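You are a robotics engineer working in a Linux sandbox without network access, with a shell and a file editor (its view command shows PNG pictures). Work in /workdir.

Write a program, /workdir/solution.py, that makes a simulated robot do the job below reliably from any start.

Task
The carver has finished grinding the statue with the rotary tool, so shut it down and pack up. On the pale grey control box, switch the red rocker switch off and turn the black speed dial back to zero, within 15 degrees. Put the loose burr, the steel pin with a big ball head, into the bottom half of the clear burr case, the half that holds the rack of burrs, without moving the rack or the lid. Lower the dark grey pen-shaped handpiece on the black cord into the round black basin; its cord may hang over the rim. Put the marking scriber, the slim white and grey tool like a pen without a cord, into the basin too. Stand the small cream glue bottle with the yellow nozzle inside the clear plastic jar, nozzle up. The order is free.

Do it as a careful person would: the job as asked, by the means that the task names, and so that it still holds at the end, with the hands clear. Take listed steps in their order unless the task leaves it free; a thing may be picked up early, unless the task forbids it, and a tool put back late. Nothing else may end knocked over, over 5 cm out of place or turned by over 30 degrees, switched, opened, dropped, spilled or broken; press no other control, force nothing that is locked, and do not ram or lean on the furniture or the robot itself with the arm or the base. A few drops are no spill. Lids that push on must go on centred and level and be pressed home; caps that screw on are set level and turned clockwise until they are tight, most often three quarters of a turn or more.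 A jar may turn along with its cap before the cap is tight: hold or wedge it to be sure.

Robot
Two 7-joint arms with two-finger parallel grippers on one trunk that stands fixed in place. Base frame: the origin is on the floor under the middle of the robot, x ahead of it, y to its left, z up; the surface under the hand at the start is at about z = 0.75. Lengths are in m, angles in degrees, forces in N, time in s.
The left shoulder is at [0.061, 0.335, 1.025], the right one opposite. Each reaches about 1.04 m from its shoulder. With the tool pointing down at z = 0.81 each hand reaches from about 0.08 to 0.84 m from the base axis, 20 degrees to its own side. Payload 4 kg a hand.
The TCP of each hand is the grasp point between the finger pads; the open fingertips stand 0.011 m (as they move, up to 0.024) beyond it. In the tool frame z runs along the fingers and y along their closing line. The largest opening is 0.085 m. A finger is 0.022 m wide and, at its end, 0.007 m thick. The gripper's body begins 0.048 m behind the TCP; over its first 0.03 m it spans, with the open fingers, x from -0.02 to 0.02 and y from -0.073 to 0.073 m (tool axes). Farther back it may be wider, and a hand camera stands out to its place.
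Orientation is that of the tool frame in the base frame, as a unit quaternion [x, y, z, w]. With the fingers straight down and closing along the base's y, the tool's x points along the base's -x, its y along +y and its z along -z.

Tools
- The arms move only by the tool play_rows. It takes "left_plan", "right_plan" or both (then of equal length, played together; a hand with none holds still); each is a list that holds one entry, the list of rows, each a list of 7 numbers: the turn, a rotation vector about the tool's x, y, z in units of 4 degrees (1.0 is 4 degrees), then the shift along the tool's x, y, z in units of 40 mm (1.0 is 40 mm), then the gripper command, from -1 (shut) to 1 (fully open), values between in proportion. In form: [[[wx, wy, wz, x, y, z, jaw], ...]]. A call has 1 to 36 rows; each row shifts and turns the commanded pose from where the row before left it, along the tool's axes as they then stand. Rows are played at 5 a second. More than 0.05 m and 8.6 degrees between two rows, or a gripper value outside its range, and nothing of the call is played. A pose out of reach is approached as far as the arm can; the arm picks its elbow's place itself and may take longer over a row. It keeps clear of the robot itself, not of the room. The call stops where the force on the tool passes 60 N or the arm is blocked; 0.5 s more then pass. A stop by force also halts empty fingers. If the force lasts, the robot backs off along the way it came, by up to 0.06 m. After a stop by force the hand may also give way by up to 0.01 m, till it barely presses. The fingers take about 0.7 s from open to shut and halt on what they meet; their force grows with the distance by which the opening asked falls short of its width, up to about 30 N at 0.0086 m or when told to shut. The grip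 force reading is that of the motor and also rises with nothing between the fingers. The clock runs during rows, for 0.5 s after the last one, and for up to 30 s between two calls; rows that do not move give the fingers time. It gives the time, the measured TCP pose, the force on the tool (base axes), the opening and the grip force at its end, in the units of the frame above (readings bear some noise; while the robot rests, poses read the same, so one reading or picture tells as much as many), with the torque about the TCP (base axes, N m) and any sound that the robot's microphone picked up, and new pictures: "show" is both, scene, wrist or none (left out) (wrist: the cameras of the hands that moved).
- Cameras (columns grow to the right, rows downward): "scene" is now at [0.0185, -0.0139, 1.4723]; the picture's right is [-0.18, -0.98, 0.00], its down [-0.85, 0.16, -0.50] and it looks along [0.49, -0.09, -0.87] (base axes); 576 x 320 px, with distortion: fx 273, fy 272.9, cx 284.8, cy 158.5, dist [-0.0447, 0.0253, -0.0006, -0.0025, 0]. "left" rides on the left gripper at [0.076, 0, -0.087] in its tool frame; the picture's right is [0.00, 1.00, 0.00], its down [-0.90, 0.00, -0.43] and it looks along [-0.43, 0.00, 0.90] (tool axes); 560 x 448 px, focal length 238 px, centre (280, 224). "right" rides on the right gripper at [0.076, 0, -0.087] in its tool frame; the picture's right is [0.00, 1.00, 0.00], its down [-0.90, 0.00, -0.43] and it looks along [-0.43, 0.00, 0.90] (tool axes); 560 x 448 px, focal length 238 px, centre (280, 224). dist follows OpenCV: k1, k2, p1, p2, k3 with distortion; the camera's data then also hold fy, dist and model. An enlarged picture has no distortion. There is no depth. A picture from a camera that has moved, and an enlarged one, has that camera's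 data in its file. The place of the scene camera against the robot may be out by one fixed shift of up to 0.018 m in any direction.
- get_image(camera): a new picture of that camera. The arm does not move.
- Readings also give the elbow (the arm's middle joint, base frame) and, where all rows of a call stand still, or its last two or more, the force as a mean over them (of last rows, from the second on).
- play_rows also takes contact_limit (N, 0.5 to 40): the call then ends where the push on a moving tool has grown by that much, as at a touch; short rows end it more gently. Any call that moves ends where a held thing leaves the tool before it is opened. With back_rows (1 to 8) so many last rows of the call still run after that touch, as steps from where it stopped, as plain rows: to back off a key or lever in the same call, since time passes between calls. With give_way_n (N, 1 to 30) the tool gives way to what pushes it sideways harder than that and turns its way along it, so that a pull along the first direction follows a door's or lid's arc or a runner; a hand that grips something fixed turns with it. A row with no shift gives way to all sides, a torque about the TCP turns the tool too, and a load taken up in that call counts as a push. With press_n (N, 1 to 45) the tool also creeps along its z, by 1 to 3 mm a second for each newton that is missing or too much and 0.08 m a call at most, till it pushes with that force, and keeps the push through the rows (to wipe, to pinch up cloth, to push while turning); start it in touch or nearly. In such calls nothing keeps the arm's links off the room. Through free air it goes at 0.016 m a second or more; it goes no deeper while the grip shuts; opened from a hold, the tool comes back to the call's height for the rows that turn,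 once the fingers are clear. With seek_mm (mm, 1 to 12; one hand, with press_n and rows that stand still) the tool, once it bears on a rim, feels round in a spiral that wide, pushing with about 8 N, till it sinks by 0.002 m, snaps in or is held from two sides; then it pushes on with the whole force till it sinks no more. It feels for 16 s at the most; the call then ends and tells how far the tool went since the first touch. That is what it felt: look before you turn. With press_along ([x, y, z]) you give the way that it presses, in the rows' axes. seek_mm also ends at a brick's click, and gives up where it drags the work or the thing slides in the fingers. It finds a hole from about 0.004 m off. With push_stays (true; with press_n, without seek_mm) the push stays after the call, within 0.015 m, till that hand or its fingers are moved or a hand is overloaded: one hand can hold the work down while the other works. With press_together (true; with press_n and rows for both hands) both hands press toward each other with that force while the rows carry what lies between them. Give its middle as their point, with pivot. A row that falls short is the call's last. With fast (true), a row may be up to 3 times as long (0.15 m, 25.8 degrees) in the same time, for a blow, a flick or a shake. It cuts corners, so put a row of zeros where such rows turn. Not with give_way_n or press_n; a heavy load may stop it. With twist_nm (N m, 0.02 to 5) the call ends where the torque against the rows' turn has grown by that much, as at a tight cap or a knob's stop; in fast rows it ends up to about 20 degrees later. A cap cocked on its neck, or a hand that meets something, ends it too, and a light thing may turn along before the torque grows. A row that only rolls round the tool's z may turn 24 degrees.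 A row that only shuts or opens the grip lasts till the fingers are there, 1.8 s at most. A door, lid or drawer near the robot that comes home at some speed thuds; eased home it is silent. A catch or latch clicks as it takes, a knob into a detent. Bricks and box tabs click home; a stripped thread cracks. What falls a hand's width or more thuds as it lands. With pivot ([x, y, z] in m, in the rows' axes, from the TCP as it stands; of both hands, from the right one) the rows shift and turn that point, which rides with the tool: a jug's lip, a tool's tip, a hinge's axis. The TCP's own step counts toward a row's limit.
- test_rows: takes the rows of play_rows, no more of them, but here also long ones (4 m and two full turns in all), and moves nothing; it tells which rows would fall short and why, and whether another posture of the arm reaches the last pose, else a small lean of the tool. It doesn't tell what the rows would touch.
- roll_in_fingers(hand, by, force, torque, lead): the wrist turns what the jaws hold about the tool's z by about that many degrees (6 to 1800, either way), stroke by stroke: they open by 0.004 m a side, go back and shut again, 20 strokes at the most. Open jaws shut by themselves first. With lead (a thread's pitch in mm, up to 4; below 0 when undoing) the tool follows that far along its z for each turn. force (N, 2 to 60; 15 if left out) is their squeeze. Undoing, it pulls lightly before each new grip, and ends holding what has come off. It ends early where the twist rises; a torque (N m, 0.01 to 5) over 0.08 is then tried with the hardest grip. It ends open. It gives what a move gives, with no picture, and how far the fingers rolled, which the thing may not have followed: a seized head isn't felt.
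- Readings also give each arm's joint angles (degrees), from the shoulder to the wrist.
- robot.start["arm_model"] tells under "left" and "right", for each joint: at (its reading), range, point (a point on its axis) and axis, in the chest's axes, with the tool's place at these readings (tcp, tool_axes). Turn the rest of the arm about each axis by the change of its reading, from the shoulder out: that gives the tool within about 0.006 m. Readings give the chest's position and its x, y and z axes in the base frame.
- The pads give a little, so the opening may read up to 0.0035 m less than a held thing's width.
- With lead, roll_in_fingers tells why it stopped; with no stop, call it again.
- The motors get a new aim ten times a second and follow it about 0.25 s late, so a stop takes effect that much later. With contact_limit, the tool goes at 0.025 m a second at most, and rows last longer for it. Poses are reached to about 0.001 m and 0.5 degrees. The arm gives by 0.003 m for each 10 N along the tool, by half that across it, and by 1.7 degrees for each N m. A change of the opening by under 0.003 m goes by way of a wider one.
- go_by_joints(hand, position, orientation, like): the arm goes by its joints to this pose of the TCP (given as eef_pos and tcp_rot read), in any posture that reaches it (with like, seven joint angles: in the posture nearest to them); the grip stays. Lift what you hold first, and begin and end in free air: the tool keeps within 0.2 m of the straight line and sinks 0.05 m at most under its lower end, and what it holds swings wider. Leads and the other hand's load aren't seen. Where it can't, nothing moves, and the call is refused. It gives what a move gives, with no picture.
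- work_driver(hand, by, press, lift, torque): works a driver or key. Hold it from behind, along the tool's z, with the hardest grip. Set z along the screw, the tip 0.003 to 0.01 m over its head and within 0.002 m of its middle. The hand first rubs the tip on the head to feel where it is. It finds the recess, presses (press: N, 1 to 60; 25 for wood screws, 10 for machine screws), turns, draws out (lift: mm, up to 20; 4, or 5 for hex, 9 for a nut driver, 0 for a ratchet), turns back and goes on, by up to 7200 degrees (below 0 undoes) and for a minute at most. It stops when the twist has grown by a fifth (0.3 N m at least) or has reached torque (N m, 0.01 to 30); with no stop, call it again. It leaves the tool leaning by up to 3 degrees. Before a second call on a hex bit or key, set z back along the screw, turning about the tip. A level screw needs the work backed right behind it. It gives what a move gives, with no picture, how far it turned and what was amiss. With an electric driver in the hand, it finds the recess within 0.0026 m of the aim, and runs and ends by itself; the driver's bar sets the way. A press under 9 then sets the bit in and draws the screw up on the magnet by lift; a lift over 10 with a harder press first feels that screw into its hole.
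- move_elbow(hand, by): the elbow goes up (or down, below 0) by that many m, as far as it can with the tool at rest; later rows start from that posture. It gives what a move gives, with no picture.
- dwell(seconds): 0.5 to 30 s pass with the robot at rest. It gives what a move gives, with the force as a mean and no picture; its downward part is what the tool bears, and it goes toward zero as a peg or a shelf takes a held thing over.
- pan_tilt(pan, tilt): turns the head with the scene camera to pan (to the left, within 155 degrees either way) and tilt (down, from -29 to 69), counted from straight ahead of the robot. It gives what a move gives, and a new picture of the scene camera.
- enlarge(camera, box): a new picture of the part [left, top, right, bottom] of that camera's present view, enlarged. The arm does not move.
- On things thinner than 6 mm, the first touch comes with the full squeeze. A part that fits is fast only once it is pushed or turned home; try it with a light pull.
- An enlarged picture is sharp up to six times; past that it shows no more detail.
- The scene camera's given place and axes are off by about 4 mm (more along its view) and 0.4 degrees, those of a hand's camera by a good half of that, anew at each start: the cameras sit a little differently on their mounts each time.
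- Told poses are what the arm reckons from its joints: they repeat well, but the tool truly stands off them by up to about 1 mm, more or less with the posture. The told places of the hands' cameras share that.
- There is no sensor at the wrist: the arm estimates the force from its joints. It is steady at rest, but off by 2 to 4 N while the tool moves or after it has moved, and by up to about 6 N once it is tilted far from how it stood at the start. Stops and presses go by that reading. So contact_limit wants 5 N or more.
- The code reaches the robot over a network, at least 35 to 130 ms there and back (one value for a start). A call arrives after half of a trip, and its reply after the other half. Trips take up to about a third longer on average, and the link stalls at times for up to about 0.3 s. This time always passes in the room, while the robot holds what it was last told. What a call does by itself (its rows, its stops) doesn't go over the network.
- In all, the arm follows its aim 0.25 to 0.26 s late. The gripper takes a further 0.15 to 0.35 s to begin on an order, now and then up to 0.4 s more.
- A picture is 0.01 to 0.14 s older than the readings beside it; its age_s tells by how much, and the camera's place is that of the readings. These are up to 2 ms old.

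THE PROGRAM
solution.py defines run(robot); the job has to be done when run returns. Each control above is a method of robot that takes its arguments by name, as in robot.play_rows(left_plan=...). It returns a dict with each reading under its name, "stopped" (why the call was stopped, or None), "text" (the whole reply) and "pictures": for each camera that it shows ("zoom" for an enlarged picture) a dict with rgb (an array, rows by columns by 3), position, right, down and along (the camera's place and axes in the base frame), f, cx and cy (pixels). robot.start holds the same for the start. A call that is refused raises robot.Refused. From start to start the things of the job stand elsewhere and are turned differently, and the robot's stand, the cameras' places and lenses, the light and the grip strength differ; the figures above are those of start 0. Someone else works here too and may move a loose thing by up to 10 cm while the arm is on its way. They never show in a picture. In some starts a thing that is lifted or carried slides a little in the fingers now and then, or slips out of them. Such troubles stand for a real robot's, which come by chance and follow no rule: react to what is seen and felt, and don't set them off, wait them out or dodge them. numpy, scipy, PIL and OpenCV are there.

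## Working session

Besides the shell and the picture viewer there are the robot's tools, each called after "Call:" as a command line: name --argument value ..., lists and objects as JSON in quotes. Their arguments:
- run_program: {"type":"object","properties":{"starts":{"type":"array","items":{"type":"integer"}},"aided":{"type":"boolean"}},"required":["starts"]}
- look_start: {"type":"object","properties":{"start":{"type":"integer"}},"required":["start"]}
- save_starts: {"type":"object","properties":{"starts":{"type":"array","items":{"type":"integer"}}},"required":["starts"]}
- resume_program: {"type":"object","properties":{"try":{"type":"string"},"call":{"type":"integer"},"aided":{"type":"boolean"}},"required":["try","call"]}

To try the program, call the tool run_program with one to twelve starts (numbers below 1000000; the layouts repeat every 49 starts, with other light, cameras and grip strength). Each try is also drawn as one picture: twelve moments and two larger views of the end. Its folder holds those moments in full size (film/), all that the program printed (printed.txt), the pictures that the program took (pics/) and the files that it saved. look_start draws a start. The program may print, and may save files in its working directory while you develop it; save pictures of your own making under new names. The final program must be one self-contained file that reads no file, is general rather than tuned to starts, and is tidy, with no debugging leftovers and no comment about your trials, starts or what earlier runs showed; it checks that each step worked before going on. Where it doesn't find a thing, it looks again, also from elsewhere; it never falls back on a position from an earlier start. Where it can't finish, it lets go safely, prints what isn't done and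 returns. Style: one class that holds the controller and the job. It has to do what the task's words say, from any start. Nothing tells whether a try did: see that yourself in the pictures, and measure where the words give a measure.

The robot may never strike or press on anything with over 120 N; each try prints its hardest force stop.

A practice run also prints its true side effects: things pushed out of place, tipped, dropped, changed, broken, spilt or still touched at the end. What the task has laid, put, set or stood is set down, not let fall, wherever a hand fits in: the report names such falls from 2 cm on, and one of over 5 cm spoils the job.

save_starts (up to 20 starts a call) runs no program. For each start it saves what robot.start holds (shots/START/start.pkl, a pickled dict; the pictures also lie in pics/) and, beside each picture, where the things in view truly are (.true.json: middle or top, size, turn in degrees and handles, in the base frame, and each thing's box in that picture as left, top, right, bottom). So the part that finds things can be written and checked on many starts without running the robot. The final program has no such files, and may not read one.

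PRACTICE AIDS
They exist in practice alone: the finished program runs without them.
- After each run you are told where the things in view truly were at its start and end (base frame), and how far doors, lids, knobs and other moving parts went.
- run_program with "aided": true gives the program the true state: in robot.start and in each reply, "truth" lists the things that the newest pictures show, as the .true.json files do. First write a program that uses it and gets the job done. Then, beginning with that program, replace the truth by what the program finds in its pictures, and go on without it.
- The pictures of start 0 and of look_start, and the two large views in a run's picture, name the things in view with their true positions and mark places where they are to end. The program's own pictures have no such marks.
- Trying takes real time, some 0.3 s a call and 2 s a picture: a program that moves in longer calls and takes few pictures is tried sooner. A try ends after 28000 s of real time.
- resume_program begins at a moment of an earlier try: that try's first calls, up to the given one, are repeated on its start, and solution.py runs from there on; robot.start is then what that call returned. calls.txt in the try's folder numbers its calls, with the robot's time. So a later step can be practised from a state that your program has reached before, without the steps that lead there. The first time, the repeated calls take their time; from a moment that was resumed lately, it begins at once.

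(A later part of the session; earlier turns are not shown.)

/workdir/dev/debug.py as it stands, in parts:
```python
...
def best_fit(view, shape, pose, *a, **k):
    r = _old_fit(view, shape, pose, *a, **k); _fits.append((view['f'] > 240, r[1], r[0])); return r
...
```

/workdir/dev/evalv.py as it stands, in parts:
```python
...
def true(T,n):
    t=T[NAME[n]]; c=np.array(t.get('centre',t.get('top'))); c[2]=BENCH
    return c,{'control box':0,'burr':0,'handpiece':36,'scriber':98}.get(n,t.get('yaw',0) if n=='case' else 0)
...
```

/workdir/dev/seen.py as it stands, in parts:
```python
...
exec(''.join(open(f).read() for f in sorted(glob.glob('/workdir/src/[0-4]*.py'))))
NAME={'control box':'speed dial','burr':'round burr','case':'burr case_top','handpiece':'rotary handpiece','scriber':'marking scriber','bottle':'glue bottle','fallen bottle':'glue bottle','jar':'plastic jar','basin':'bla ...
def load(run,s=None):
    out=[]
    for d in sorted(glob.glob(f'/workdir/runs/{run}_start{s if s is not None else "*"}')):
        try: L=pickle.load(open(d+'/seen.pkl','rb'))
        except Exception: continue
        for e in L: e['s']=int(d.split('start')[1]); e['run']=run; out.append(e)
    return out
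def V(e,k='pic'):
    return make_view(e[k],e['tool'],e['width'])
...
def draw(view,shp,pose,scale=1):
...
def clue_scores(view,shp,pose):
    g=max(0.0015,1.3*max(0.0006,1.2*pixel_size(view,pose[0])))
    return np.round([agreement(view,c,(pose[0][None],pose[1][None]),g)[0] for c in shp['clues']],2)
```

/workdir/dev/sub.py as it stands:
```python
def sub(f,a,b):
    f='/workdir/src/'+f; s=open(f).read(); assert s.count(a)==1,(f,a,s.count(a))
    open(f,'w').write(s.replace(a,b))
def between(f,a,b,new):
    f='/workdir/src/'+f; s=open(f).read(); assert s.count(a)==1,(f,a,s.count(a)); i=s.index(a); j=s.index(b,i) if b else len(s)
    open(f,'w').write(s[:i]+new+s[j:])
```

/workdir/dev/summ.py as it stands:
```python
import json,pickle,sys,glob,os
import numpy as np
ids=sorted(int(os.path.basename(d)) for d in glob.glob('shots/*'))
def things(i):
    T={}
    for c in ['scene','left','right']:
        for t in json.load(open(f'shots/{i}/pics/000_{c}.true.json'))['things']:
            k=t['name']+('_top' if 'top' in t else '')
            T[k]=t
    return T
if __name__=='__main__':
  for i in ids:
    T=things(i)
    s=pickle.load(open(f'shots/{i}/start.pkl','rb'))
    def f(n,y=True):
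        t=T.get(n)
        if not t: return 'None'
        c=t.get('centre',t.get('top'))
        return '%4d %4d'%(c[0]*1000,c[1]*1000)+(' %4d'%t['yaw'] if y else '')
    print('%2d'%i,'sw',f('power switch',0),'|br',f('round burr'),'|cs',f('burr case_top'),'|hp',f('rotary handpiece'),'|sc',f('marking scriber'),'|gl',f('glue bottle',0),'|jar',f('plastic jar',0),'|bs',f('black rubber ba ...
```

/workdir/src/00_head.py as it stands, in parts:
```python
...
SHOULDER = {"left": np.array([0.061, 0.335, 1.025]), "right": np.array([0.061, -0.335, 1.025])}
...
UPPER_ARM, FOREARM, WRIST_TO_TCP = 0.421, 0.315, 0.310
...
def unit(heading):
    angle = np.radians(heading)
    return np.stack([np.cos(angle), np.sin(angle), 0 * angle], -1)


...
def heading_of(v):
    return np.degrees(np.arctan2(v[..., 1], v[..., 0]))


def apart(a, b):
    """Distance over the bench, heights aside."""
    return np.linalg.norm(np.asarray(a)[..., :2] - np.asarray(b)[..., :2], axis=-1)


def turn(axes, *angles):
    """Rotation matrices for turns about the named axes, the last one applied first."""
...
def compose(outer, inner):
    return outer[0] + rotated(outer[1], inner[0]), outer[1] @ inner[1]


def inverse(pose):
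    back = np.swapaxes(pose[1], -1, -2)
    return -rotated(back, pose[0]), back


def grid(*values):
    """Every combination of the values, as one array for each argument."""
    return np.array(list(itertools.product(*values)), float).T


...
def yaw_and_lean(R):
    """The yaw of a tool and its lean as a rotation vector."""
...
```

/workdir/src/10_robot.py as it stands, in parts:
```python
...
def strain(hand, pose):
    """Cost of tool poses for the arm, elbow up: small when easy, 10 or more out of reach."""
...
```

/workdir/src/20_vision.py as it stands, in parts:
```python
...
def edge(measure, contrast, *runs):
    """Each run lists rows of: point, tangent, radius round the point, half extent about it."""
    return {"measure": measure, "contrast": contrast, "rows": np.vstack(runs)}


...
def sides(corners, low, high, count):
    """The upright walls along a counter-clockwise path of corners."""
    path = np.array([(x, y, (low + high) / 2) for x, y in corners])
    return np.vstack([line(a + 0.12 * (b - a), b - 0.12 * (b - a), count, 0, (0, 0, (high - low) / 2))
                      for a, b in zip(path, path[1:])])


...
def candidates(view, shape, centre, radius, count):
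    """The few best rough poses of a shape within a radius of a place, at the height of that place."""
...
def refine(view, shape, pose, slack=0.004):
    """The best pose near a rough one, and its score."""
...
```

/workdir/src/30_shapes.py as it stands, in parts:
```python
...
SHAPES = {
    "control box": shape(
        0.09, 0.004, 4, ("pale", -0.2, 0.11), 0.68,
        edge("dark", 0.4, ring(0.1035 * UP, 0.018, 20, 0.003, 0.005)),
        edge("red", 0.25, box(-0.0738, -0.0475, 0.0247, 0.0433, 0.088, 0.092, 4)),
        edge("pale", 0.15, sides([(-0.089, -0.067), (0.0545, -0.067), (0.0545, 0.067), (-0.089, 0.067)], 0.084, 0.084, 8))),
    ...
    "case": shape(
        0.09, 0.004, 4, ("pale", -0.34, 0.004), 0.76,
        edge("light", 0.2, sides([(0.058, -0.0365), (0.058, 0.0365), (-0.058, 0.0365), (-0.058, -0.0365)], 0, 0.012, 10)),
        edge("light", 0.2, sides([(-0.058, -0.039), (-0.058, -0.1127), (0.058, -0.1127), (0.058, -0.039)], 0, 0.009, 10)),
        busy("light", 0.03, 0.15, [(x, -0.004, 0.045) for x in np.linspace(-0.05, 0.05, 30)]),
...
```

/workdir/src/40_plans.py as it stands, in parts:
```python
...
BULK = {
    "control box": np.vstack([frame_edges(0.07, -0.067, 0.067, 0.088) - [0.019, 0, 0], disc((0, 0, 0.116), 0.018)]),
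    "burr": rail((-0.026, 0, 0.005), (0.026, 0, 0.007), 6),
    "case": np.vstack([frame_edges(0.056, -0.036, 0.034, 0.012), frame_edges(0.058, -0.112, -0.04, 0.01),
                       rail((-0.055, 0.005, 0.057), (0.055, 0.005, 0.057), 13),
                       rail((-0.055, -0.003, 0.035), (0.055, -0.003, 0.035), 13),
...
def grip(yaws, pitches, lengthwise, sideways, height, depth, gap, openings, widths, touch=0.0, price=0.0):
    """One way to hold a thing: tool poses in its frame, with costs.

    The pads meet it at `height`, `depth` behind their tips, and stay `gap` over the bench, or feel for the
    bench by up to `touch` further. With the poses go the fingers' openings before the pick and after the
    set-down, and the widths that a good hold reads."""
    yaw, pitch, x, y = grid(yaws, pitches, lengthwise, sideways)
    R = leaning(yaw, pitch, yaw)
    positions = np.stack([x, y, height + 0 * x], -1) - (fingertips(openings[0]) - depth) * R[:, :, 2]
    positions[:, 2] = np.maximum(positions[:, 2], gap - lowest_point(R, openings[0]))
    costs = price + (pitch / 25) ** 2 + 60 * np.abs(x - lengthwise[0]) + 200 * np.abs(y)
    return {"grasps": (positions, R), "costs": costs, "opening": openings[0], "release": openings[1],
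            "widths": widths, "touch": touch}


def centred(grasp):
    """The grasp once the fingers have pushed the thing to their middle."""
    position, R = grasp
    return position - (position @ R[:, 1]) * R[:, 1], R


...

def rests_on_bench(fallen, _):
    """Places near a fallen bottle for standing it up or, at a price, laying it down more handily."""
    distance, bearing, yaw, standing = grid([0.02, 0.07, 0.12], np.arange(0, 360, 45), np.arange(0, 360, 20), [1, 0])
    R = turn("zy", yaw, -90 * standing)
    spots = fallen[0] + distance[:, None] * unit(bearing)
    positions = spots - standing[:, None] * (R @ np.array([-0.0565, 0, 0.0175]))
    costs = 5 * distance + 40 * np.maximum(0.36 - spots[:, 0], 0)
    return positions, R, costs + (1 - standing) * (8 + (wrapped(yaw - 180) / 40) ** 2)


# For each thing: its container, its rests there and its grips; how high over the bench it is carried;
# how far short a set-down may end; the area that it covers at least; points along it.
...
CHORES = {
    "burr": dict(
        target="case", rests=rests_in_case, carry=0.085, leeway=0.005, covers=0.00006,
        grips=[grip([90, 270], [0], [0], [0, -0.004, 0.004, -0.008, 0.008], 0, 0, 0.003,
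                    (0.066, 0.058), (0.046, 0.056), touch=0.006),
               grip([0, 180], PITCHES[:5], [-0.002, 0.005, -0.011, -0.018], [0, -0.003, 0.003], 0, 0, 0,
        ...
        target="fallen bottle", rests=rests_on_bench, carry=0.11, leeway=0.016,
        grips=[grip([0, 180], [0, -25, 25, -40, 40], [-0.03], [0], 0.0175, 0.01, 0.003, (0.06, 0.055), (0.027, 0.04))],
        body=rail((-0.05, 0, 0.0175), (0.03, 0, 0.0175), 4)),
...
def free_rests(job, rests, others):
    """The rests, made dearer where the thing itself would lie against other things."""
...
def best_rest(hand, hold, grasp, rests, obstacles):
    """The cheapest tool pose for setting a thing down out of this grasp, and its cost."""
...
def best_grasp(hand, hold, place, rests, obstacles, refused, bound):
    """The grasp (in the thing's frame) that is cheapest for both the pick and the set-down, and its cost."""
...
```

View /workdir/runs/013_start101/film.png

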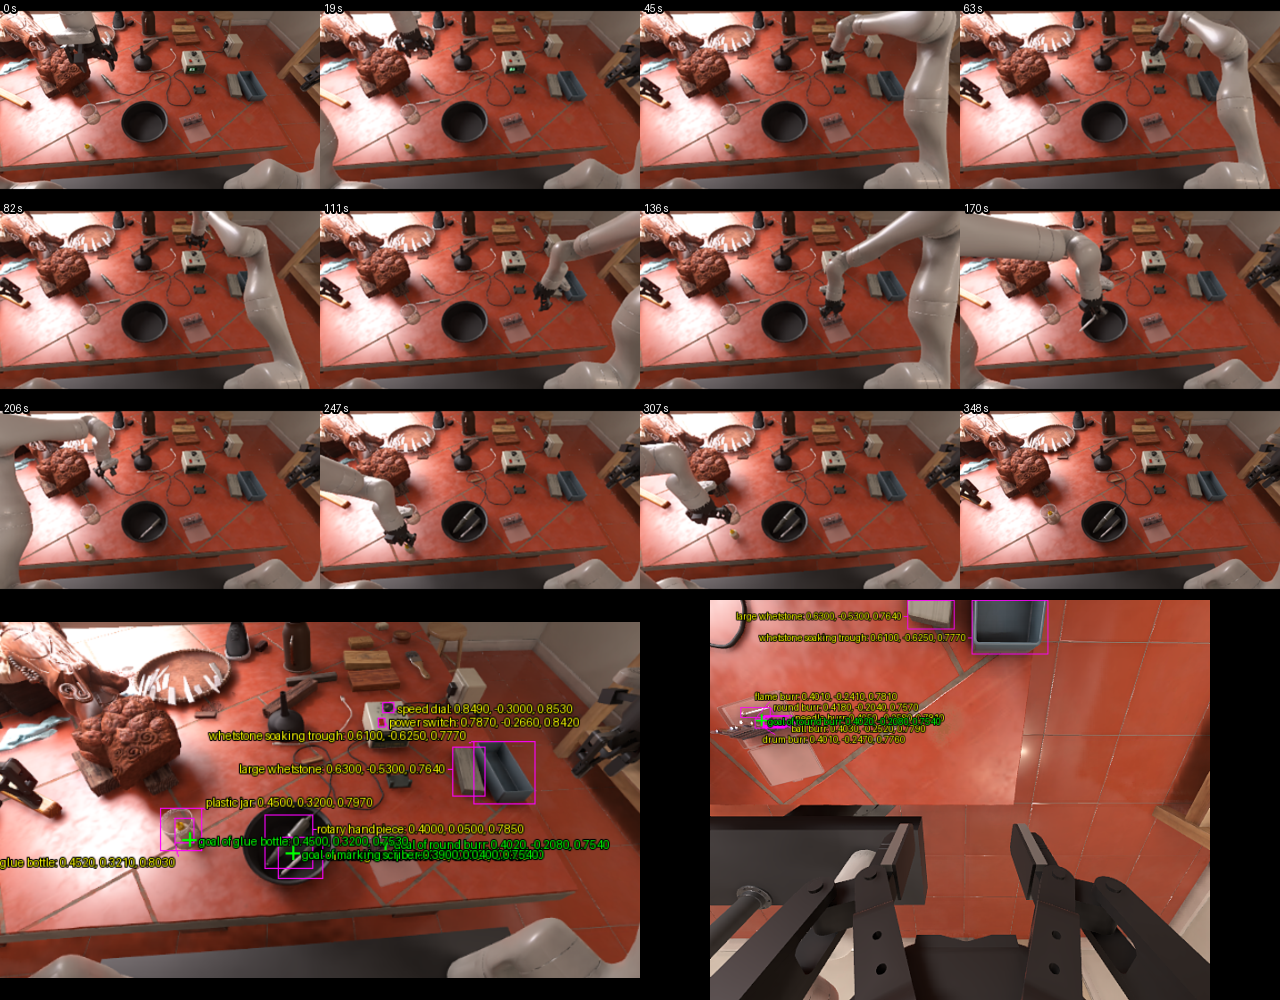

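```bash
cd /workdir/runs/013_start101; grep '#152\|#153' log.txt | cut -c100-900; cat ../../dev/t8.py; python3 - <<'E'
import pickle
s=pickle.load(open('/workdir/shots/0/start.pkl','rb'))
for j in s['arm_model']['left']['joints'] if 'joints' in s['arm_model']['left'] else s['arm_model']['left']: print(j)
E
cd /workdir; grep -h 'SPOT case' runs/013_*/log.txt | cut -c1-110 | awk '{print}' | head -70
```

```text
38, 145, 71, 43, -166]  left hand out of reach, approached as far as the arm can: row 24 (row 24: the arm would meet the robot's body; short by 0.046 m and 0.0 degrees)
, 143, 66, 52, -154] stopped in row 28 (left hand): the held thing left the tool; the commanded pose is now the measured one heard: thud
exec(open('/workdir/dev/evalv.py').read())
exec(open('/workdir/src/40_plans.py').read())
os=__import__('os'); os.chdir('/workdir')
from summ import things
name=sys.argv[1]
for i in range(49):
    T=things(i); P={}
    for n in BULK:
        if NAME.get(n) in T: c,h=true(T,n); P[n]=(c,turn('z',h))
    if name=='fallen bottle': P[name]=(P.pop('bottle')[0],turn('z',i*37))
    job=CHORES[name]
    if name not in P or job['target'] not in P: print(i,'missing'); continue
    obs=np.vstack([p[0]+BULK[n]@p[1].T for n,p in P.items() if n!=name])
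    rests=job['rests'](P[job['target']],heading_of(P['control box'][0]-P['basin'][0]))
    t=time.time(); out=[]; bound=20
    for hand in (['right','left'] if name=='burr' else ['left']):
      for k,hold in enumerate(job['grips']):
        c,g=best_grasp(hand,hold,P[name],rests,obs,[],bound)
        if g is None: continue
        bound=c
        cr,tool=best_rest(hand,hold,g,rests,obs); G=compose(P[name],g)
        f=lambda p:f"y{yaw_and_lean(p[1])[0]:.0f} l{np.degrees(np.linalg.norm(yaw_and_lean(p[1])[1])):.0f} s{strain(hand,p):.1f} c{clearance((p[0][None],p[1][None]),hold['release'],obs)[0]*1000:.0f}"
        loc=compose(inverse(P[job['target']]),compose(tool,inverse(g)))
        out.append(f"{hand[0]}{k} {c:.1f} rest {f(tool)} at {np.round(loc[0]*1000).astype(int)}")
    p=P[job['target']]
    print(i,f"{time.time()-t:.1f}s",f"({p[0][0]:.2f},{p[0][1]:.2f}) h{heading_of(p[1][:,0]):.0f}",' | '.join(out))
at
range
point
axis
slides
tcp
tool_axes
  SPOT case #14 [0.90 0.59 0.76 0.52 0.47 z0.85] at [0.3459, -0.2412, 0.75] h83 cal [0.0, 0.0, 0.0]
  SPOT case #60 [0.85 0.63 0.47 0.48 0.51 0.85 z0.82] at [0.3449, -0.2402, 0.75] h84 cal [1.6, -2.4, -3.0]
  SPOT case #73 [0.81 0.57 0.55 0.71 0.48 0.81 z0.80] at [0.3507, -0.2441, 0.75] h83 cal [1.6, -2.4, -3.0]
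  SPOT case #80 [0.85 0.58 0.63 0.50 0.46 0.85 z0.79] at [0.3472, -0.2414, 0.75] h83 cal [1.2, -2.0, -1.5]
  SPOT case #14 [0.90 0.64 0.58 0.59 0.56 z0.92] at [0.4021, -0.2093, 0.75] h-76 cal [0.0, 0.0, 0.0]
  SPOT case #60 [0.89 0.68 0.57 0.72 0.53 0.89 z0.91] at [0.4019, -0.2078, 0.75] h-76 cal [-2.0, 1.2, -1.5]
  SPOT case #73 [0.80 0.56 0.75 0.42 0.42 0.79 z0.78] at [0.4017, -0.208, 0.75] h-76 cal [-2.0, 1.2, -1.5]
  SPOT case #80 [0.90 0.79 0.57 0.51 0.57 0.90 z0.88] at [0.4012, -0.2078, 0.75] h-76 cal [-2.0, 1.2, -1.5]
  SPOT case #14 [0.94 0.72 0.71 0.64 0.59 z0.91] at [0.221, -0.1875, 0.75] h-84 cal [0.0, 0.0, 0.0]
  SPOT case #60 [0.96 0.77 0.78 0.60 0.60 0.96 z0.91] at [0.2241, -0.1898, 0.75] h-84 cal [2.4, -2.8, 1.5]
  SPOT case #74 [0.64 0.60 0.55 0.44 0.45 0.62 z0.63 z0.64] NONE cal [0.4, -2.4, 0.0]
  SPOT case #77 [0.90 0.65 0.62 0.69 0.56 0.90 z0.87] at [0.2245, -0.1885, 0.75] h-85 cal [0.4, -2.4, 0.0]
  SPOT case #84 [0.93 0.77 0.78 0.57 0.57 0.93 z0.89] at [0.224, -0.1876, 0.75] h-85 cal [0.4, -2.4, 0.0]
  SPOT case #14 [0.90 0.71 0.60 0.59 0.57 z0.81] at [0.2881, -0.2383, 0.75] h-5 cal [0.0, 0.0, 0.0]
  SPOT case #60 [0.91 0.83 0.68 0.63 0.61 0.91 z0.91] at [0.2878, -0.235, 0.75] h-5 cal [-1.2, -1.2, 6.0]
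  SPOT case #73 [0.87 0.71 0.64 0.54 0.78 0.87 z0.84] at [0.2879, -0.2347, 0.75] h-4 cal [-1.2, -1.2, 6.0]
  SPOT case #80 [0.92 0.68 0.78 0.52 0.60 0.92 z0.92] at [0.2879, -0.2355, 0.75] h-5 cal [-1.2, -1.2, 6.0]
  SPOT case #14 [0.86 0.63 0.68 0.77 0.59 z0.85] at [0.2658, -0.1878, 0.75] h8 cal [0.0, 0.0, 0.0]
  SPOT case #71 [0.93 0.82 0.63 0.57 0.59 0.93 z0.93] at [0.2662, -0.1863, 0.75] h8 cal [-0.4, -2.4, -1.5]
  SPOT case #83 [0.89 0.53 0.64 0.50 0.45 0.89 z0.88] at [0.2657, -0.1862, 0.75] h8 cal [-0.4, -2.4, -1.5]
  SPOT case #90 [0.94 0.63 0.81 0.51 0.55 0.94 z0.94] at [0.2663, -0.1865, 0.75] h8 cal [-0.4, -2.4, -1.5]
  SPOT case #15 [0.85 0.62 0.58 0.75 0.61 z0.79] at [0.3319, -0.1777, 0.75] h-57 cal [0.0, 0.0, 0.0]
  SPOT case #61 [0.91 0.62 0.59 0.53 0.74 0.91 z0.92] at [0.3328, -0.1764, 0.75] h-57 cal [-1.2, -2.0, 1.5]
  SPOT case #74 [0.79 0.60 0.56 0.55 0.41 0.80 z0.79] at [0.3321, -0.1766, 0.75] h-57 cal [-1.2, -2.0, 1.5]
  SPOT case #81 [0.92 0.59 0.76 0.57 0.57 0.92 z0.91] at [0.3329, -0.1761, 0.75] h-57 cal [-1.2, -2.0, 1.5]
  SPOT case #14 [0.91 0.55 0.67 0.52 0.54 z0.81] at [0.3455, -0.2411, 0.75] h-85 cal [1.2, -0.8, 0.0]
  SPOT case #75 [0.84 0.71 0.55 0.57 0.49 0.84 z0.79] at [0.345, -0.2376, 0.75] h-85 cal [-0.4, -2.4, 6.0]
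  SPOT case #87 [0.38 0.37 0.58] NONE cal [-0.4, -2.4, 6.0]
  SPOT case #90 [0.82 0.67 0.53 0.58 0.53 0.82 z0.82] at [0.3455, -0.2373, 0.75] h-85 cal [-0.4, -2.4, 6.0]
  SPOT case #97 [0.85 0.56 0.56 0.60 0.49 0.85 z0.81] at [0.345, -0.2376, 0.75] h-85 cal [-0.4, -2.4, 6.0]
  SPOT case #14 [0.87 0.62 0.65 0.58 0.62 z0.92] at [0.2995, -0.1872, 0.75] h129 cal [0.0, 0.0, 0.0]
  SPOT case #60 [0.93 0.57 0.63 0.60 0.52 0.95 z0.92] at [0.3024, -0.1874, 0.75] h129 cal [1.6, -2.8, -3.0]
  SPOT case #72 [0.84 0.69 0.59 0.61 0.56 0.84 0.84] at [0.305, -0.1881, 0.75] h128 cal [1.6, -2.8, -3.0]
  SPOT case #79 [0.93 0.57 0.60 0.67 0.61 0.93 z0.92] at [0.3027, -0.1879, 0.75] h129 cal [1.6, -2.8, -3.0]
  SPOT case #15 [0.81 0.56 0.57 0.53 0.54 z0.79] at [0.3382, -0.1984, 0.75] h-43 cal [0.0, 0.0, 0.0]
  SPOT case #61 [0.78 0.53 0.43 0.46 0.47 0.78 z0.76] at [0.3402, -0.1981, 0.75] h-44 cal [0.4, -3.6, 3.0]
  SPOT case #72 [0.40] NONE cal [0.4, -3.6, 3.0]
  SPOT case #75 [0.77 0.53 0.45 0.45 0.46 0.78 z0.77] at [0.3395, -0.1991, 0.75] h-43 cal [0.4, -3.6, 3.0]
  SPOT case #82 [0.80 0.54 0.43 0.48 0.48 0.79 z0.79] at [0.3402, -0.1982, 0.75] h-44 cal [0.4, -3.6, 3.0]
  SPOT case #14 [0.92 0.76 0.60 0.57 0.60 z0.92] at [0.3161, -0.1975, 0.75] h123 cal [0.0, 0.0, 0.0]
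  SPOT case #71 [0.95 0.68 0.80 0.59 0.58 0.95 z0.95] at [0.3129, -0.2014, 0.75] h123 cal [2.4, -0.8, 0.0]
  SPOT case #83 [0.78 0.62 0.56 0.62 0.59 0.78 0.78] at [0.3164, -0.2005, 0.75] h122 cal [2.4, -0.8, 0.0]
  SPOT case #90 [0.95 0.68 0.60 0.71 0.63 0.95 z0.90] at [0.3141, -0.2009, 0.75] h123 cal [2.4, -0.8, 0.0]
  SPOT case #14 [0.91 0.64 0.77 0.70 0.64 z0.93] at [0.3027, -0.2912, 0.75] h-4 cal [0.0, 0.0, 0.0]
  SPOT case #60 [0.93 0.73 0.62 0.67 0.59 0.93 z0.94] at [0.3013, -0.2887, 0.75] h-4 cal [-0.4, 0.0, 0.0]
  SPOT case #71 [0.38] NONE cal [-0.4, 0.0, 0.0]
  SPOT case #74 [0.91 0.79 0.62 0.55 0.52 0.91 z0.92] at [0.3012, -0.2911, 0.75] h-4 cal [-0.4, 0.0, 0.0]
  SPOT case #81 [0.92 0.62 0.80 0.61 0.54 0.92 z0.94] at [0.3013, -0.2887, 0.75] h-4 cal [-0.4, 0.0, 0.0]
  SPOT case #14 [0.90 0.68 0.86 0.53 0.52 z0.83] at [0.2618, -0.2448, 0.75] h-67 cal [0.0, 0.0, 0.0]
  SPOT case #60 [0.93 0.67 0.57 0.59 0.51 0.93 z0.88] at [0.2645, -0.2466, 0.75] h-66 cal [2.0, -2.0, 1.5]
  SPOT case #73 [0.73 0.57 0.53 0.44 0.45 0.73 z0.74] at [0.2655, -0.2461, 0.75] h-66 cal [2.0, -2.0, 1.5]
  SPOT case #80 [0.90 0.65 0.81 0.58 0.56 0.89 z0.87] at [0.2648, -0.2463, 0.75] h-66 cal [2.0, -2.0, 1.5]
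```

```bash
cd /workdir/dev; cat mont.py; cat > t20.py <<'E'
from seen import *
ims=[]
for s in (108,106,100):
  for e in load('013',s):
    if e['name']=='case' and e['found'] and not e['held']:
        v=V(e,'zoom'); p=e['found']
        print(e['s'],e['n'],clue_scores(v,SHAPES['case'],p))
        if len(ims)<4 and e['n']<78: ims.append(draw(v,SHAPES['case'],p))
cv2.imwrite('/workdir/view/a.png',np.vstack([np.hstack([cv2.resize(i,(640,512)) for i in ims[k:k+2]]) for k in (0,2)]))
E
python3 t20.py
```

```text
import sys,cv2,numpy as np
def mont(files,cols,out,scale=1.0,labels=None):
    ims=[cv2.imread(f) if isinstance(f,str) else f for f in files]
    ims=[cv2.resize(i,None,fx=scale,fy=scale,interpolation=cv2.INTER_CUBIC if scale>1 else cv2.INTER_AREA) for i in ims]
    h=max(i.shape[0] for i in ims); w=max(i.shape[1] for i in ims)
    rows=(len(ims)+cols-1)//cols
    M=np.zeros((rows*h,cols*w,3),np.uint8)
    for k,i in enumerate(ims):
        r,c=divmod(k,cols); M[r*h:r*h+i.shape[0],c*w:c*w+i.shape[1]]=i
        if labels: cv2.putText(M,str(labels[k]),(c*w+3,r*h+14),0,0.5,(0,255,255),1,cv2.LINE_AA)
    cv2.imwrite(out,M)
if __name__=='__main__':
    mont(sys.argv[4:],int(sys.argv[2]),sys.argv[1],float(sys.argv[3]),[f[-22:] for f in sys.argv[4:]])
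108 15 [0.6  0.85 0.82 0.91]
108 61 [0.71 0.6  0.83 0.93]
108 82 [0.71 0.58 0.93 0.99]
106 14 [0.79 0.61 1.   0.9 ]
106 75 [0.58 0.87 0.89 0.86]
106 97 [0.59 0.88 0.94 0.89]
100 14 [0.91 0.79 0.75 1.  ]
100 60 [0.97 0.6  0.77 1.  ]
100 80 [0.61 0.7  0.9  0.99]
```

View /workdir/view/a.png

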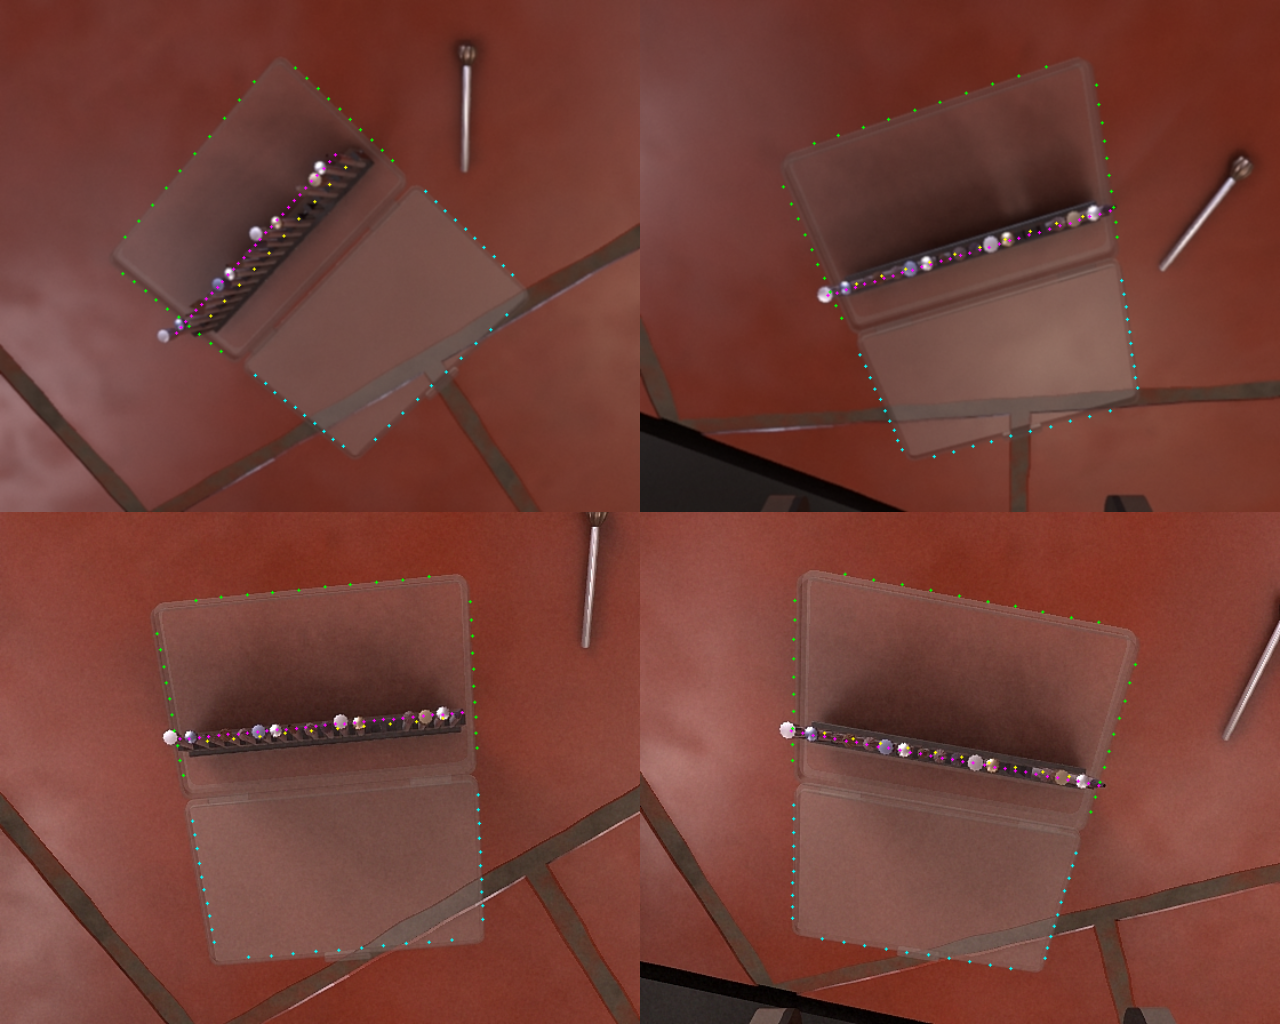

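```bash
cd /workdir/dev; cat > t21.py <<'E'
from seen import *
import collections
sizes=collections.Counter()
for f in glob.glob('/workdir/shots/*/pics/*scene.true.json'):
    import json
    d=json.load(open(f)); d=d['things'] if isinstance(d,dict) and 'things' in d else d
    for t in d:
        if t['name'].startswith('burr case'): sizes[(t['name'],tuple(t.get('size',[])))]+=1
print(sizes.most_common(6))
E=[e for r in ('011','012','013') for e in load(r) if e['name']=='case' and e['found'] and not e['held']]
print(len(E))
A=sides([(0.058, -0.0365), (0.058, 0.0365), (-0.058, 0.0365), (-0.058, -0.0365)], 0, 0.012, 10)
B=sides([(-0.058, -0.039), (-0.058, -0.1127), (0.058, -0.1127), (0.058, -0.039)], 0, 0.009, 10)
base=SHAPES['case']
def mk(m,c): return dict(base,clues=(edge(m,c,A),edge(m,c,B))+base['clues'][2:])
opts={'light':mk('light',.2),'light.15':mk('light',.15),'pale.06':mk('pale',.06),'pale.1':mk('pale',.1),'mix.35':mk('mix',.35),'mix.25':mk('mix',.25)}
res={k:[] for k in opts}
for e in E[::1]:
    v=V(e,'zoom'); v['mix']=v['light']+3*v['pale']; p=e['found']
    for k,s in opts.items():
        q,sc=refine(v,s,p)
        fs=max(refine(v,s,(p[0]+p[1]@np.array(d),turn('z',a)@p[1]))[1] for d,a in [((.015,0,0),0),((-.015,0,0),0),((0,.015,0),0),((0,-.015,0),0),((0,0,0),180),((0,-.02,0),180)])
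        res[k].append((sc,fs))
for k,r in res.items():
    r=np.array(r); print(k,'true',np.round(np.percentile(r[:,0],[0,5,50]),2),'false',np.round(np.percentile(r[:,1],[50,95,100]),2),'margin',np.round(np.percentile(r[:,0]-r[:,1],[0,5,50]),2))
E
time python3 t21.py
```

```text
[(('burr case', (0.11, 0.068)), 49), (('burr case lid', ()), 7), (('burr case', (0.116, 0.074, 0.012)), 1)]
85
light true [0.73 0.77 0.87] false [0.6  0.74 0.77] margin [0.08 0.13 0.27]
light.15 true [0.77 0.8  0.9 ] false [0.61 0.75 0.78] margin [0.09 0.13 0.27]
pale.06 true [0.47 0.53 0.9 ] false [0.6  0.77 0.8 ] margin [-0.08 -0.02  0.27]
pale.1 true [0.41 0.46 0.86] false [0.56 0.73 0.78] margin [-0.11 -0.06  0.28]
mix.35 true [0.76 0.79 0.89] false [0.6  0.76 0.8 ] margin [0.08 0.11 0.28]
mix.25 true [0.78 0.82 0.91] false [0.62 0.77 0.81] margin [0.09 0.12 0.28]
real	0m55.320s
user	0m54.364s
sys	0m0.943s
```

```bash
cd /workdir/dev; python3 - <<'E'
from sub import *
sub('30_shapes.py','edge("light", 0.2, sides([(0.058, -0.0365)','edge("light", 0.15, sides([(0.058, -0.0365)')
sub('30_shapes.py','edge("light", 0.2, sides([(-0.058, -0.039)','edge("light", 0.15, sides([(-0.058, -0.039)')
E
cat > t22.py <<'E'
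from seen import *
S=SHAPES['case']; out=[]
for e in load('013'):
    if e['radius']>0.2 and e['name'] in ('case','control box','basin','scriber'):
        v=V(e); C=[x for x in load('013',e['s']) if x['name']=='case' and x['found']][-1]['found']
        f=[(best_fit(v,S,p)) for p in candidates(v,S,e['centre'],e['radius'],6)]
        near=[round(s,2) for p,s in f if apart(p[0],C[0])<0.008]
        mid=[round(s,2) for p,s in f if 0.008<=apart(p[0],C[0])<0.1]
        far=[(round(s,2),np.round(p[0][:2],2).tolist()) for p,s in f if apart(p[0],C[0])>=0.1]
        print(e['s'],e['name'],near,max(mid,default=0),max(far,default=0))
E
time python3 t22.py | sed 's/np.float64//g'
```

```text
100 basin [] 0 ((0.51), [0.56, 0.5])
100 scriber [] 0 ((0.58), [0.58, 0.41])
100 case [(0.93), (0.79)] 0.61 ((0.5), [0.54, 0.02])
100 control box [] 0 ((0.68), [0.83, -0.34])
101 basin [] 0 ((0.54), [0.5, 0.34])
101 scriber [] 0 ((0.62), [0.75, -0.06])
101 case [(0.91)] 0 ((0.64), [0.34, 0.04])
101 control box [] 0 ((0.71), [0.66, -0.54])
102 basin [] 0 ((0.56), [0.55, 0.54])
102 scriber [] 0 ((0.6), [0.7, -0.05])
102 case [(0.96), (0.73)] 0.74 ((0.62), [0.36, 0.04])
102 control box [] 0 ((0.66), [0.82, -0.33])
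103 basin [] 0 ((0.51), [0.5, 0.39])
103 scriber [] 0 ((0.56), [0.75, -0.01])
103 case [(0.92)] 0.73 ((0.62), [0.28, -0.35])
103 control box [] 0 ((0.66), [0.9, -0.27])
104 basin [] 0 ((0.57), [0.56, 0.49])
104 scriber [] 0 ((0.6), [0.81, 0.45])
104 case [(0.89), (0.73), (0.8)] 0.64 0
104 control box [] 0 ((0.69), [0.83, -0.34])
105 basin [] 0 ((0.51), [0.5, 0.34])
105 scriber [] 0 ((0.57), [0.75, -0.06])
105 case [(0.87), (0.8)] 0.65 ((0.6), [0.34, 0.04])
105 control box [] 0 ((0.71), [0.61, -0.56])
106 basin [] 0 ((0.6), [0.24, 0.37])
106 scriber [] 0 ((0.58), [0.76, 0.5])
106 case [(0.93), (0.69), (0.65)] 0.56 ((0.54), [0.28, -0.14])
106 control box [] 0 ((0.76), [0.61, -0.55])
106 control box [] 0 ((0.64), [0.79, -0.27])
107 basin [] 0 ((0.54), [0.5, 0.34])
107 scriber [] 0 ((0.59), [0.75, -0.05])
107 case [(0.9)] 0.71 ((0.64), [0.39, -0.12])
107 control box [] 0 ((0.69), [0.66, -0.55])
108 basin [] 0 ((0.53), [0.24, 0.41])
108 scriber [] 0 ((0.6), [0.83, 0.46])
108 case [(0.85)] 0 ((0.58), [0.55, -0.49])
108 control box [] 0 ((0.68), [0.63, -0.55])
109 basin [] 0 ((0.54), [0.55, 0.54])
109 scriber [] 0 ((0.59), [0.7, -0.05])
109 case [(0.93), (0.78)] 0.63 ((0.62), [0.41, -0.14])
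109 control box [] 0 ((0.65), [0.71, -0.07])
98 basin [] 0 ((0.54), [0.55, 0.5])
98 scriber [] 0 ((0.58), [0.8, -0.03])
98 case [(0.93), (0.81), (0.73)] 0.66 ((0.57), [0.28, -0.02])
98 control box [] 0 ((0.68), [0.83, -0.34])
99 basin [] 0 ((0.48), [0.2, 0.44])
99 scriber [] 0 ((0.58), [0.71, -0.05])
99 case [(0.92), (0.89)] 0.7 ((0.54), [0.29, 0.02])
99 control box [] 0 ((0.76), [0.61, -0.55])
real	3m30.303s
user	3m22.938s
sys	0m7.419s
```

```bash
cd /workdir/dev; python3 - <<'E'
from sub import *
sub('30_shapes.py','''("pale", -0.34, 0.004), 0.76,''','''("pale", -0.34, 0.004), 0.78,''')
sub('40_plans.py','costs = price + (pitch / 25) ** 2 + 60','costs = price + ((np.abs(pitch) - pitches[0]) / 25) ** 2 + 60')
sub('40_plans.py','''grip([0, 180], [0, -25, 25, -40, 40], [-0.03]''','''grip([0, 180], [45, -45, 36, -36, 54, -54, 18, -18, 0], [-0.03]''')
between('40_plans.py','def rests_on_bench','# For each thing: its','''def rests_on_bench(fallen, _):
    """Places near a fallen bottle for standing it up or, at a price, laying it down more handily."""
    distance, bearing, yaw, standing = grid([0.02, 0.07, 0.12, 0.17], np.arange(0, 360, 30), np.arange(0, 360, 15), [1, 0])
    R = turn("zy", yaw, -90 * standing)
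    spots = fallen[0] + distance[:, None] * unit(bearing)
    positions = spots - standing[:, None] * (R @ np.array([-0.0565, 0, 0.0175]))
    costs = 4 * distance + 30 * np.maximum(0.3 - spots[:, 0], 0)
    return positions, R, costs + (1 - standing) * 3


''')
E
cat > t23.py <<'E'
exec(open('/workdir/dev/evalv.py').read())
exec(open('/workdir/src/40_plans.py').read())
os=__import__('os'); os.chdir('/workdir')
from summ import things
name='fallen bottle'; rng=np.random.default_rng(1); job=CHORES[name]
def free_rests_(P): return free_rests(job,job['rests'](P[name],0),np.vstack([p[0]+BULK[n]@p[1].T for n,p in P.items() if n!=name]))
for i in range(int(sys.argv[1]),int(sys.argv[2])):
    T=things(i); P={}
    for n in ('bottle','jar','basin'):
        c,h=true(T,n); P[n]=(c,turn('z',h))
    b=P.pop('bottle')[0]; obs=np.vstack([p[0]+BULK[n]@p[1].T for n,p in P.items()])
    while True:
        c=b+rng.random()*(P['jar'][0]-b)+np.append(rng.normal(size=2)*0.04,0); P[name]=(c,turn('z',rng.uniform(-180,180)))
        body=c+BULK[name]@P[name][1].T
        if apart(body,P['jar'][0]).min()>0.046 and apart(body,P['basin'][0]).min()>0.1 and body[:,0].min()>0.2: break
    line_=f"{i} ({c[0]:.2f},{c[1]:.2f}) h{heading_of(P[name][1][:,0]):.0f} dj{apart(c,P['jar'][0]):.2f}"
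    for rnd in range(3):
        t=time.time(); rests=free_rests_(P); hold=job['grips'][0]
        cost,g=best_grasp('left',hold,P[name],rests,obs,[],20)
        if g is None: line_+=' NONE'; break
        cr,tool=best_rest('left',hold,g,rests,obs); G=compose(P[name],g)
        def f(p):
            w=p[0]-WRIST_TO_TCP*p[1][:,2]
            return f"y{yaw_and_lean(p[1])[0]:.0f} l{np.degrees(np.linalg.norm(yaw_and_lean(p[1])[1])):.0f} s{strain('left',p):.1f} w({w[0]:.2f},{w[1]:.2f}) sp{np.linalg.norm(w-SHOULDER['left']):.2f}"
        new=compose(tool,inverse(centred(g))); st=new[1][2,0]>0.5
        line_+=f" | {cost:.1f} {f(G)} -> {f(tool)} {'UP' if st else 'lay h%.0f'%heading_of(new[1][:,0])}"
        if st: break
        P[name]=new
    print(line_)
E
time python3 t23.py 0 30
```

```text
0 (0.30,0.22) h-33 dj0.11 | 15.2 y147 l36 s0.0 w(0.44,0.13) sp0.42 -> y45 l54 s5.0 w(0.63,0.32) sp0.58 UP
1 (0.28,0.26) h-17 dj0.13 | 8.6 y163 l54 s0.0 w(0.50,0.19) sp0.46 -> y60 l36 s4.3 w(0.52,0.34) sp0.46 UP
2 (0.38,0.34) h173 dj0.07 NONE
3 (0.37,0.31) h-80 dj0.08 | 13.1 y-80 l45 s0.0 w(0.32,0.56) sp0.35 -> y-75 l45 s0.0 w(0.29,0.54) sp0.31 lay h-75 | 13.1 y-75 l45 s0.0 w(0.29,0.54) sp0.31 -> y-75 l45 s0.0 w(0.28,0.56) sp0.32 lay h-75 | 13.1 y-75 l45 s0.0 w(0.28,0.56) sp0.32 -> y-75 l45 s0.0 w(0.26,0.57) sp0.31 lay h-75
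4 (0.34,0.33) h44 dj0.07 | 9.4 y-136 l0 s2.3 w(0.31,0.31) sp0.26 -> y135 l0 s0.1 w(0.37,0.46) sp0.34 lay h-45 | 6.4 y135 l0 s0.1 w(0.37,0.46) sp0.34 -> y180 l0 s0.0 w(0.38,0.44) sp0.35 lay h0 | 2.2 y180 l54 s0.0 w(0.64,0.44) sp0.59 -> y-90 l36 s1.3 w(0.56,0.33) sp0.50 UP
5 (0.31,0.34) h51 dj0.15 | 8.8 y-129 l54 s0.0 w(0.45,0.52) sp0.43 -> y105 l36 s5.2 w(0.34,0.68) sp0.44 UP
6 (0.36,0.34) h-127 dj0.08 | 13.1 y-127 l45 s0.0 w(0.51,0.55) sp0.50 -> y-165 l45 s0.0 w(0.61,0.43) sp0.55 lay h-165 | 13.1 y-165 l45 s0.0 w(0.61,0.43) sp0.55 -> y-60 l45 s0.0 w(0.22,0.60) sp0.31 lay h-60 | 7.5 y-60 l0 s1.2 w(0.33,0.41) sp0.29 -> y-165 l0 s0.0 w(0.39,0.40) sp0.35 lay h-165
7 (0.33,0.45) h121 dj0.17 | 3.5 y-59 l54 s0.0 w(0.22,0.65) sp0.35 -> y-75 l36 s2.7 w(0.53,0.35) sp0.47 UP
8 (0.30,0.36) h110 dj0.11 | 4.8 y-70 l54 s0.0 w(0.23,0.58) sp0.30 -> y90 l36 s3.9 w(0.47,0.56) sp0.47 UP
9 (0.39,0.31) h58 dj0.07 | 7.0 y-122 l0 s0.3 w(0.37,0.28) sp0.32 -> y-105 l0 s0.1 w(0.38,0.21) sp0.35 lay h75 | 6.4 y75 l0 s0.1 w(0.38,0.21) sp0.35 -> y-165 l0 s0.0 w(0.39,0.25) sp0.35 lay h-165 | 6.3 y-165 l0 s0.0 w(0.39,0.25) sp0.35 -> y-165 l0 s0.0 w(0.39,0.23) sp0.36 lay h-165
10 (0.28,0.36) h119 dj0.13 | 16.0 y-61 l54 s10.4 w(0.16,0.55) sp0.25 -> y105 l36 s4.8 w(0.37,0.63) sp0.43 UP
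11 (0.39,0.42) h-45 dj0.11 | 6.5 y135 l0 s0.1 w(0.37,0.45) sp0.33 -> y150 l0 s0.0 w(0.38,0.44) sp0.35 lay h-30 | 6.4 y150 l0 s0.0 w(0.38,0.44) sp0.35 -> y180 l0 s0.0 w(0.39,0.44) sp0.35 lay h0 | 2.1 y180 l54 s0.0 w(0.65,0.44) sp0.60 -> y-90 l36 s1.2 w(0.57,0.33) sp0.51 UP
12 (0.29,0.33) h-37 dj0.11 NONE
13 (0.29,0.47) h-142 dj0.19 | 7.1 y-142 l0 s0.6 w(0.31,0.49) sp0.30 -> y-150 l0 s0.0 w(0.37,0.52) sp0.37 lay h-150 | 6.3 y-150 l0 s0.0 w(0.37,0.52) sp0.37 -> y-150 l0 s0.0 w(0.39,0.52) sp0.39 lay h-150 | 6.3 y-150 l0 s0.0 w(0.39,0.52) sp0.39 -> y-150 l0 s0.0 w(0.41,0.53) sp0.41 lay h-150
14 (0.27,0.30) h-87 dj0.13 | 6.1 y93 l54 s0.0 w(0.28,0.07) sp0.35 -> y90 l36 s5.3 w(0.42,0.58) sp0.43 UP
15 (0.32,0.22) h-19 dj0.13 | 8.8 y161 l0 s2.0 w(0.29,0.23) sp0.26 -> y45 l0 s0.4 w(0.36,0.23) sp0.32 lay h-135 | 6.6 y-135 l0 s0.2 w(0.36,0.23) sp0.32 -> y-135 l0 s0.1 w(0.38,0.23) sp0.34 lay h-135 | 6.5 y-135 l0 s0.1 w(0.38,0.23) sp0.34 -> y105 l0 s0.0 w(0.38,0.19) sp0.35 lay h105
16 (0.35,0.25) h-78 dj0.13 | 7.4 y102 l0 s0.8 w(0.35,0.28) sp0.30 -> y120 l0 s0.0 w(0.41,0.28) sp0.36 lay h-60 | 6.4 y120 l0 s0.0 w(0.41,0.28) sp0.36 -> y135 l0 s0.0 w(0.42,0.26) sp0.37 lay h-45 | 6.3 y135 l0 s0.0 w(0.42,0.26) sp0.37 -> y150 l0 s0.0 w(0.43,0.26) sp0.39 lay h-30
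17 (0.24,0.21) h170 dj0.17 | 9.6 y170 l0 s2.7 w(0.27,0.20) sp0.26 -> y-165 l0 s0.3 w(0.33,0.18) sp0.32 lay h-165 | 6.8 y-165 l0 s0.3 w(0.33,0.18) sp0.32 -> y-165 l0 s0.1 w(0.35,0.18) sp0.33 lay h-165 | 6.4 y-165 l0 s0.1 w(0.35,0.18) sp0.33 -> y120 l0 s0.0 w(0.35,0.16) sp0.35 lay h120
18 (0.39,0.46) h-74 dj0.15 | 6.4 y-74 l0 s0.1 w(0.39,0.49) sp0.36 -> y-165 l0 s0.0 w(0.43,0.45) sp0.39 lay h-165 | 6.3 y-165 l0 s0.0 w(0.43,0.45) sp0.39 -> y-165 l0 s0.0 w(0.45,0.45) sp0.41 lay h-165 | 6.3 y-165 l0 s0.0 w(0.45,0.45) sp0.41 -> y-165 l0 s0.0 w(0.47,0.44) sp0.43 lay h-165
19 (0.43,0.17) h45 dj0.11 | 11.7 y-135 l0 s0.1 w(0.41,0.14) sp0.40 -> y180 l0 s0.0 w(0.38,0.18) sp0.37 lay h0 | 6.3 y180 l0 s0.0 w(0.38,0.18) sp0.37 -> y165 l0 s0.0 w(0.37,0.17) sp0.35 lay h-15 | 6.3 y165 l0 s0.0 w(0.37,0.17) sp0.35 -> y180 l0 s0.0 w(0.38,0.18) sp0.36 lay h0
20 (0.28,0.39) h-43 dj0.14 | 13.4 y-43 l54 s0.2 w(0.07,0.58) sp0.26 -> y-60 l54 s0.0 w(0.16,0.64) sp0.32 lay h-60 | 13.1 y-60 l45 s0.0 w(0.17,0.61) sp0.30 -> y-60 l45 s0.0 w(0.19,0.62) sp0.31 lay h-60 | 8.7 y-60 l0 s2.2 w(0.30,0.43) sp0.26 -> y-165 l0 s0.0 w(0.41,0.44) sp0.37 lay h-165
21 (0.29,0.42) h-105 dj0.15 | 8.4 y-105 l0 s1.8 w(0.30,0.45) sp0.27 -> y-165 l0 s0.0 w(0.38,0.46) sp0.35 lay h-165 | 6.3 y-165 l0 s0.0 w(0.38,0.46) sp0.35 -> y-150 l0 s0.0 w(0.38,0.49) sp0.36 lay h-150 | 6.3 y-150 l0 s0.0 w(0.38,0.49) sp0.36 -> y-150 l0 s0.0 w(0.37,0.51) sp0.36 lay h-150
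22 (0.26,0.33) h-170 dj0.14 NONE
23 (0.44,0.22) h-134 dj0.10 | 14.5 y46 l18 s0.1 w(0.39,0.17) sp0.37 -> y135 l18 s0.0 w(0.50,0.16) sp0.48 lay h-45 | 14.3 y135 l18 s0.0 w(0.50,0.16) sp0.48 -> y150 l18 s0.0 w(0.53,0.17) sp0.50 lay h-30 | 3.5 y150 l54 s1.5 w(0.67,0.09) sp0.66 -> y-135 l36 s0.5 w(0.48,-0.02) sp0.55 UP
24 (0.38,0.30) h105 dj0.08 NONE
25 (0.28,0.31) h-153 dj0.12 NONE
26 (0.36,0.22) h-111 dj0.11 | 6.6 y-111 l0 s0.2 w(0.37,0.24) sp0.33 -> y120 l0 s0.0 w(0.39,0.21) sp0.36 lay h120 | 6.4 y120 l0 s0.0 w(0.39,0.21) sp0.36 -> y120 l0 s0.1 w(0.37,0.21) sp0.34 lay h120 | 6.4 y120 l0 s0.1 w(0.37,0.21) sp0.34 -> y120 l0 s0.0 w(0.39,0.21) sp0.36 lay h120
27 (0.28,0.34) h163 dj0.13 | 19.8 y163 l0 s13.1 w(0.30,0.33) sp0.25 -> y135 l0 s0.0 w(0.40,0.26) sp0.35 lay h135 | 6.3 y135 l0 s0.0 w(0.40,0.26) sp0.35 -> y150 l0 s0.0 w(0.42,0.26) sp0.37 lay h150 | 6.3 y150 l0 s0.0 w(0.42,0.26) sp0.37 -> y165 l0 s0.0 w(0.44,0.25) sp0.39 lay h165
28 (0.35,0.19) h158 dj0.10 | 13.7 y158 l54 s0.0 w(0.62,0.08) sp0.61 -> y150 l54 s0.0 w(0.62,0.05) sp0.63 lay h150 | 13.1 y150 l45 s0.0 w(0.59,0.07) sp0.59 -> y150 l45 s0.0 w(0.61,0.06) sp0.61 lay h150 | 13.1 y150 l45 s0.0 w(0.61,0.06) sp0.61 -> y150 l45 s0.0 w(0.59,0.07) sp0.59 lay h150
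29 (0.35,0.43) h38 dj0.12 | 3.5 y-142 l54 s0.0 w(0.53,0.57) sp0.52 -> y120 l36 s2.6 w(0.40,0.68) sp0.48 UP
real	0m2.335s
user	0m1.934s
sys	0m0.536s
```

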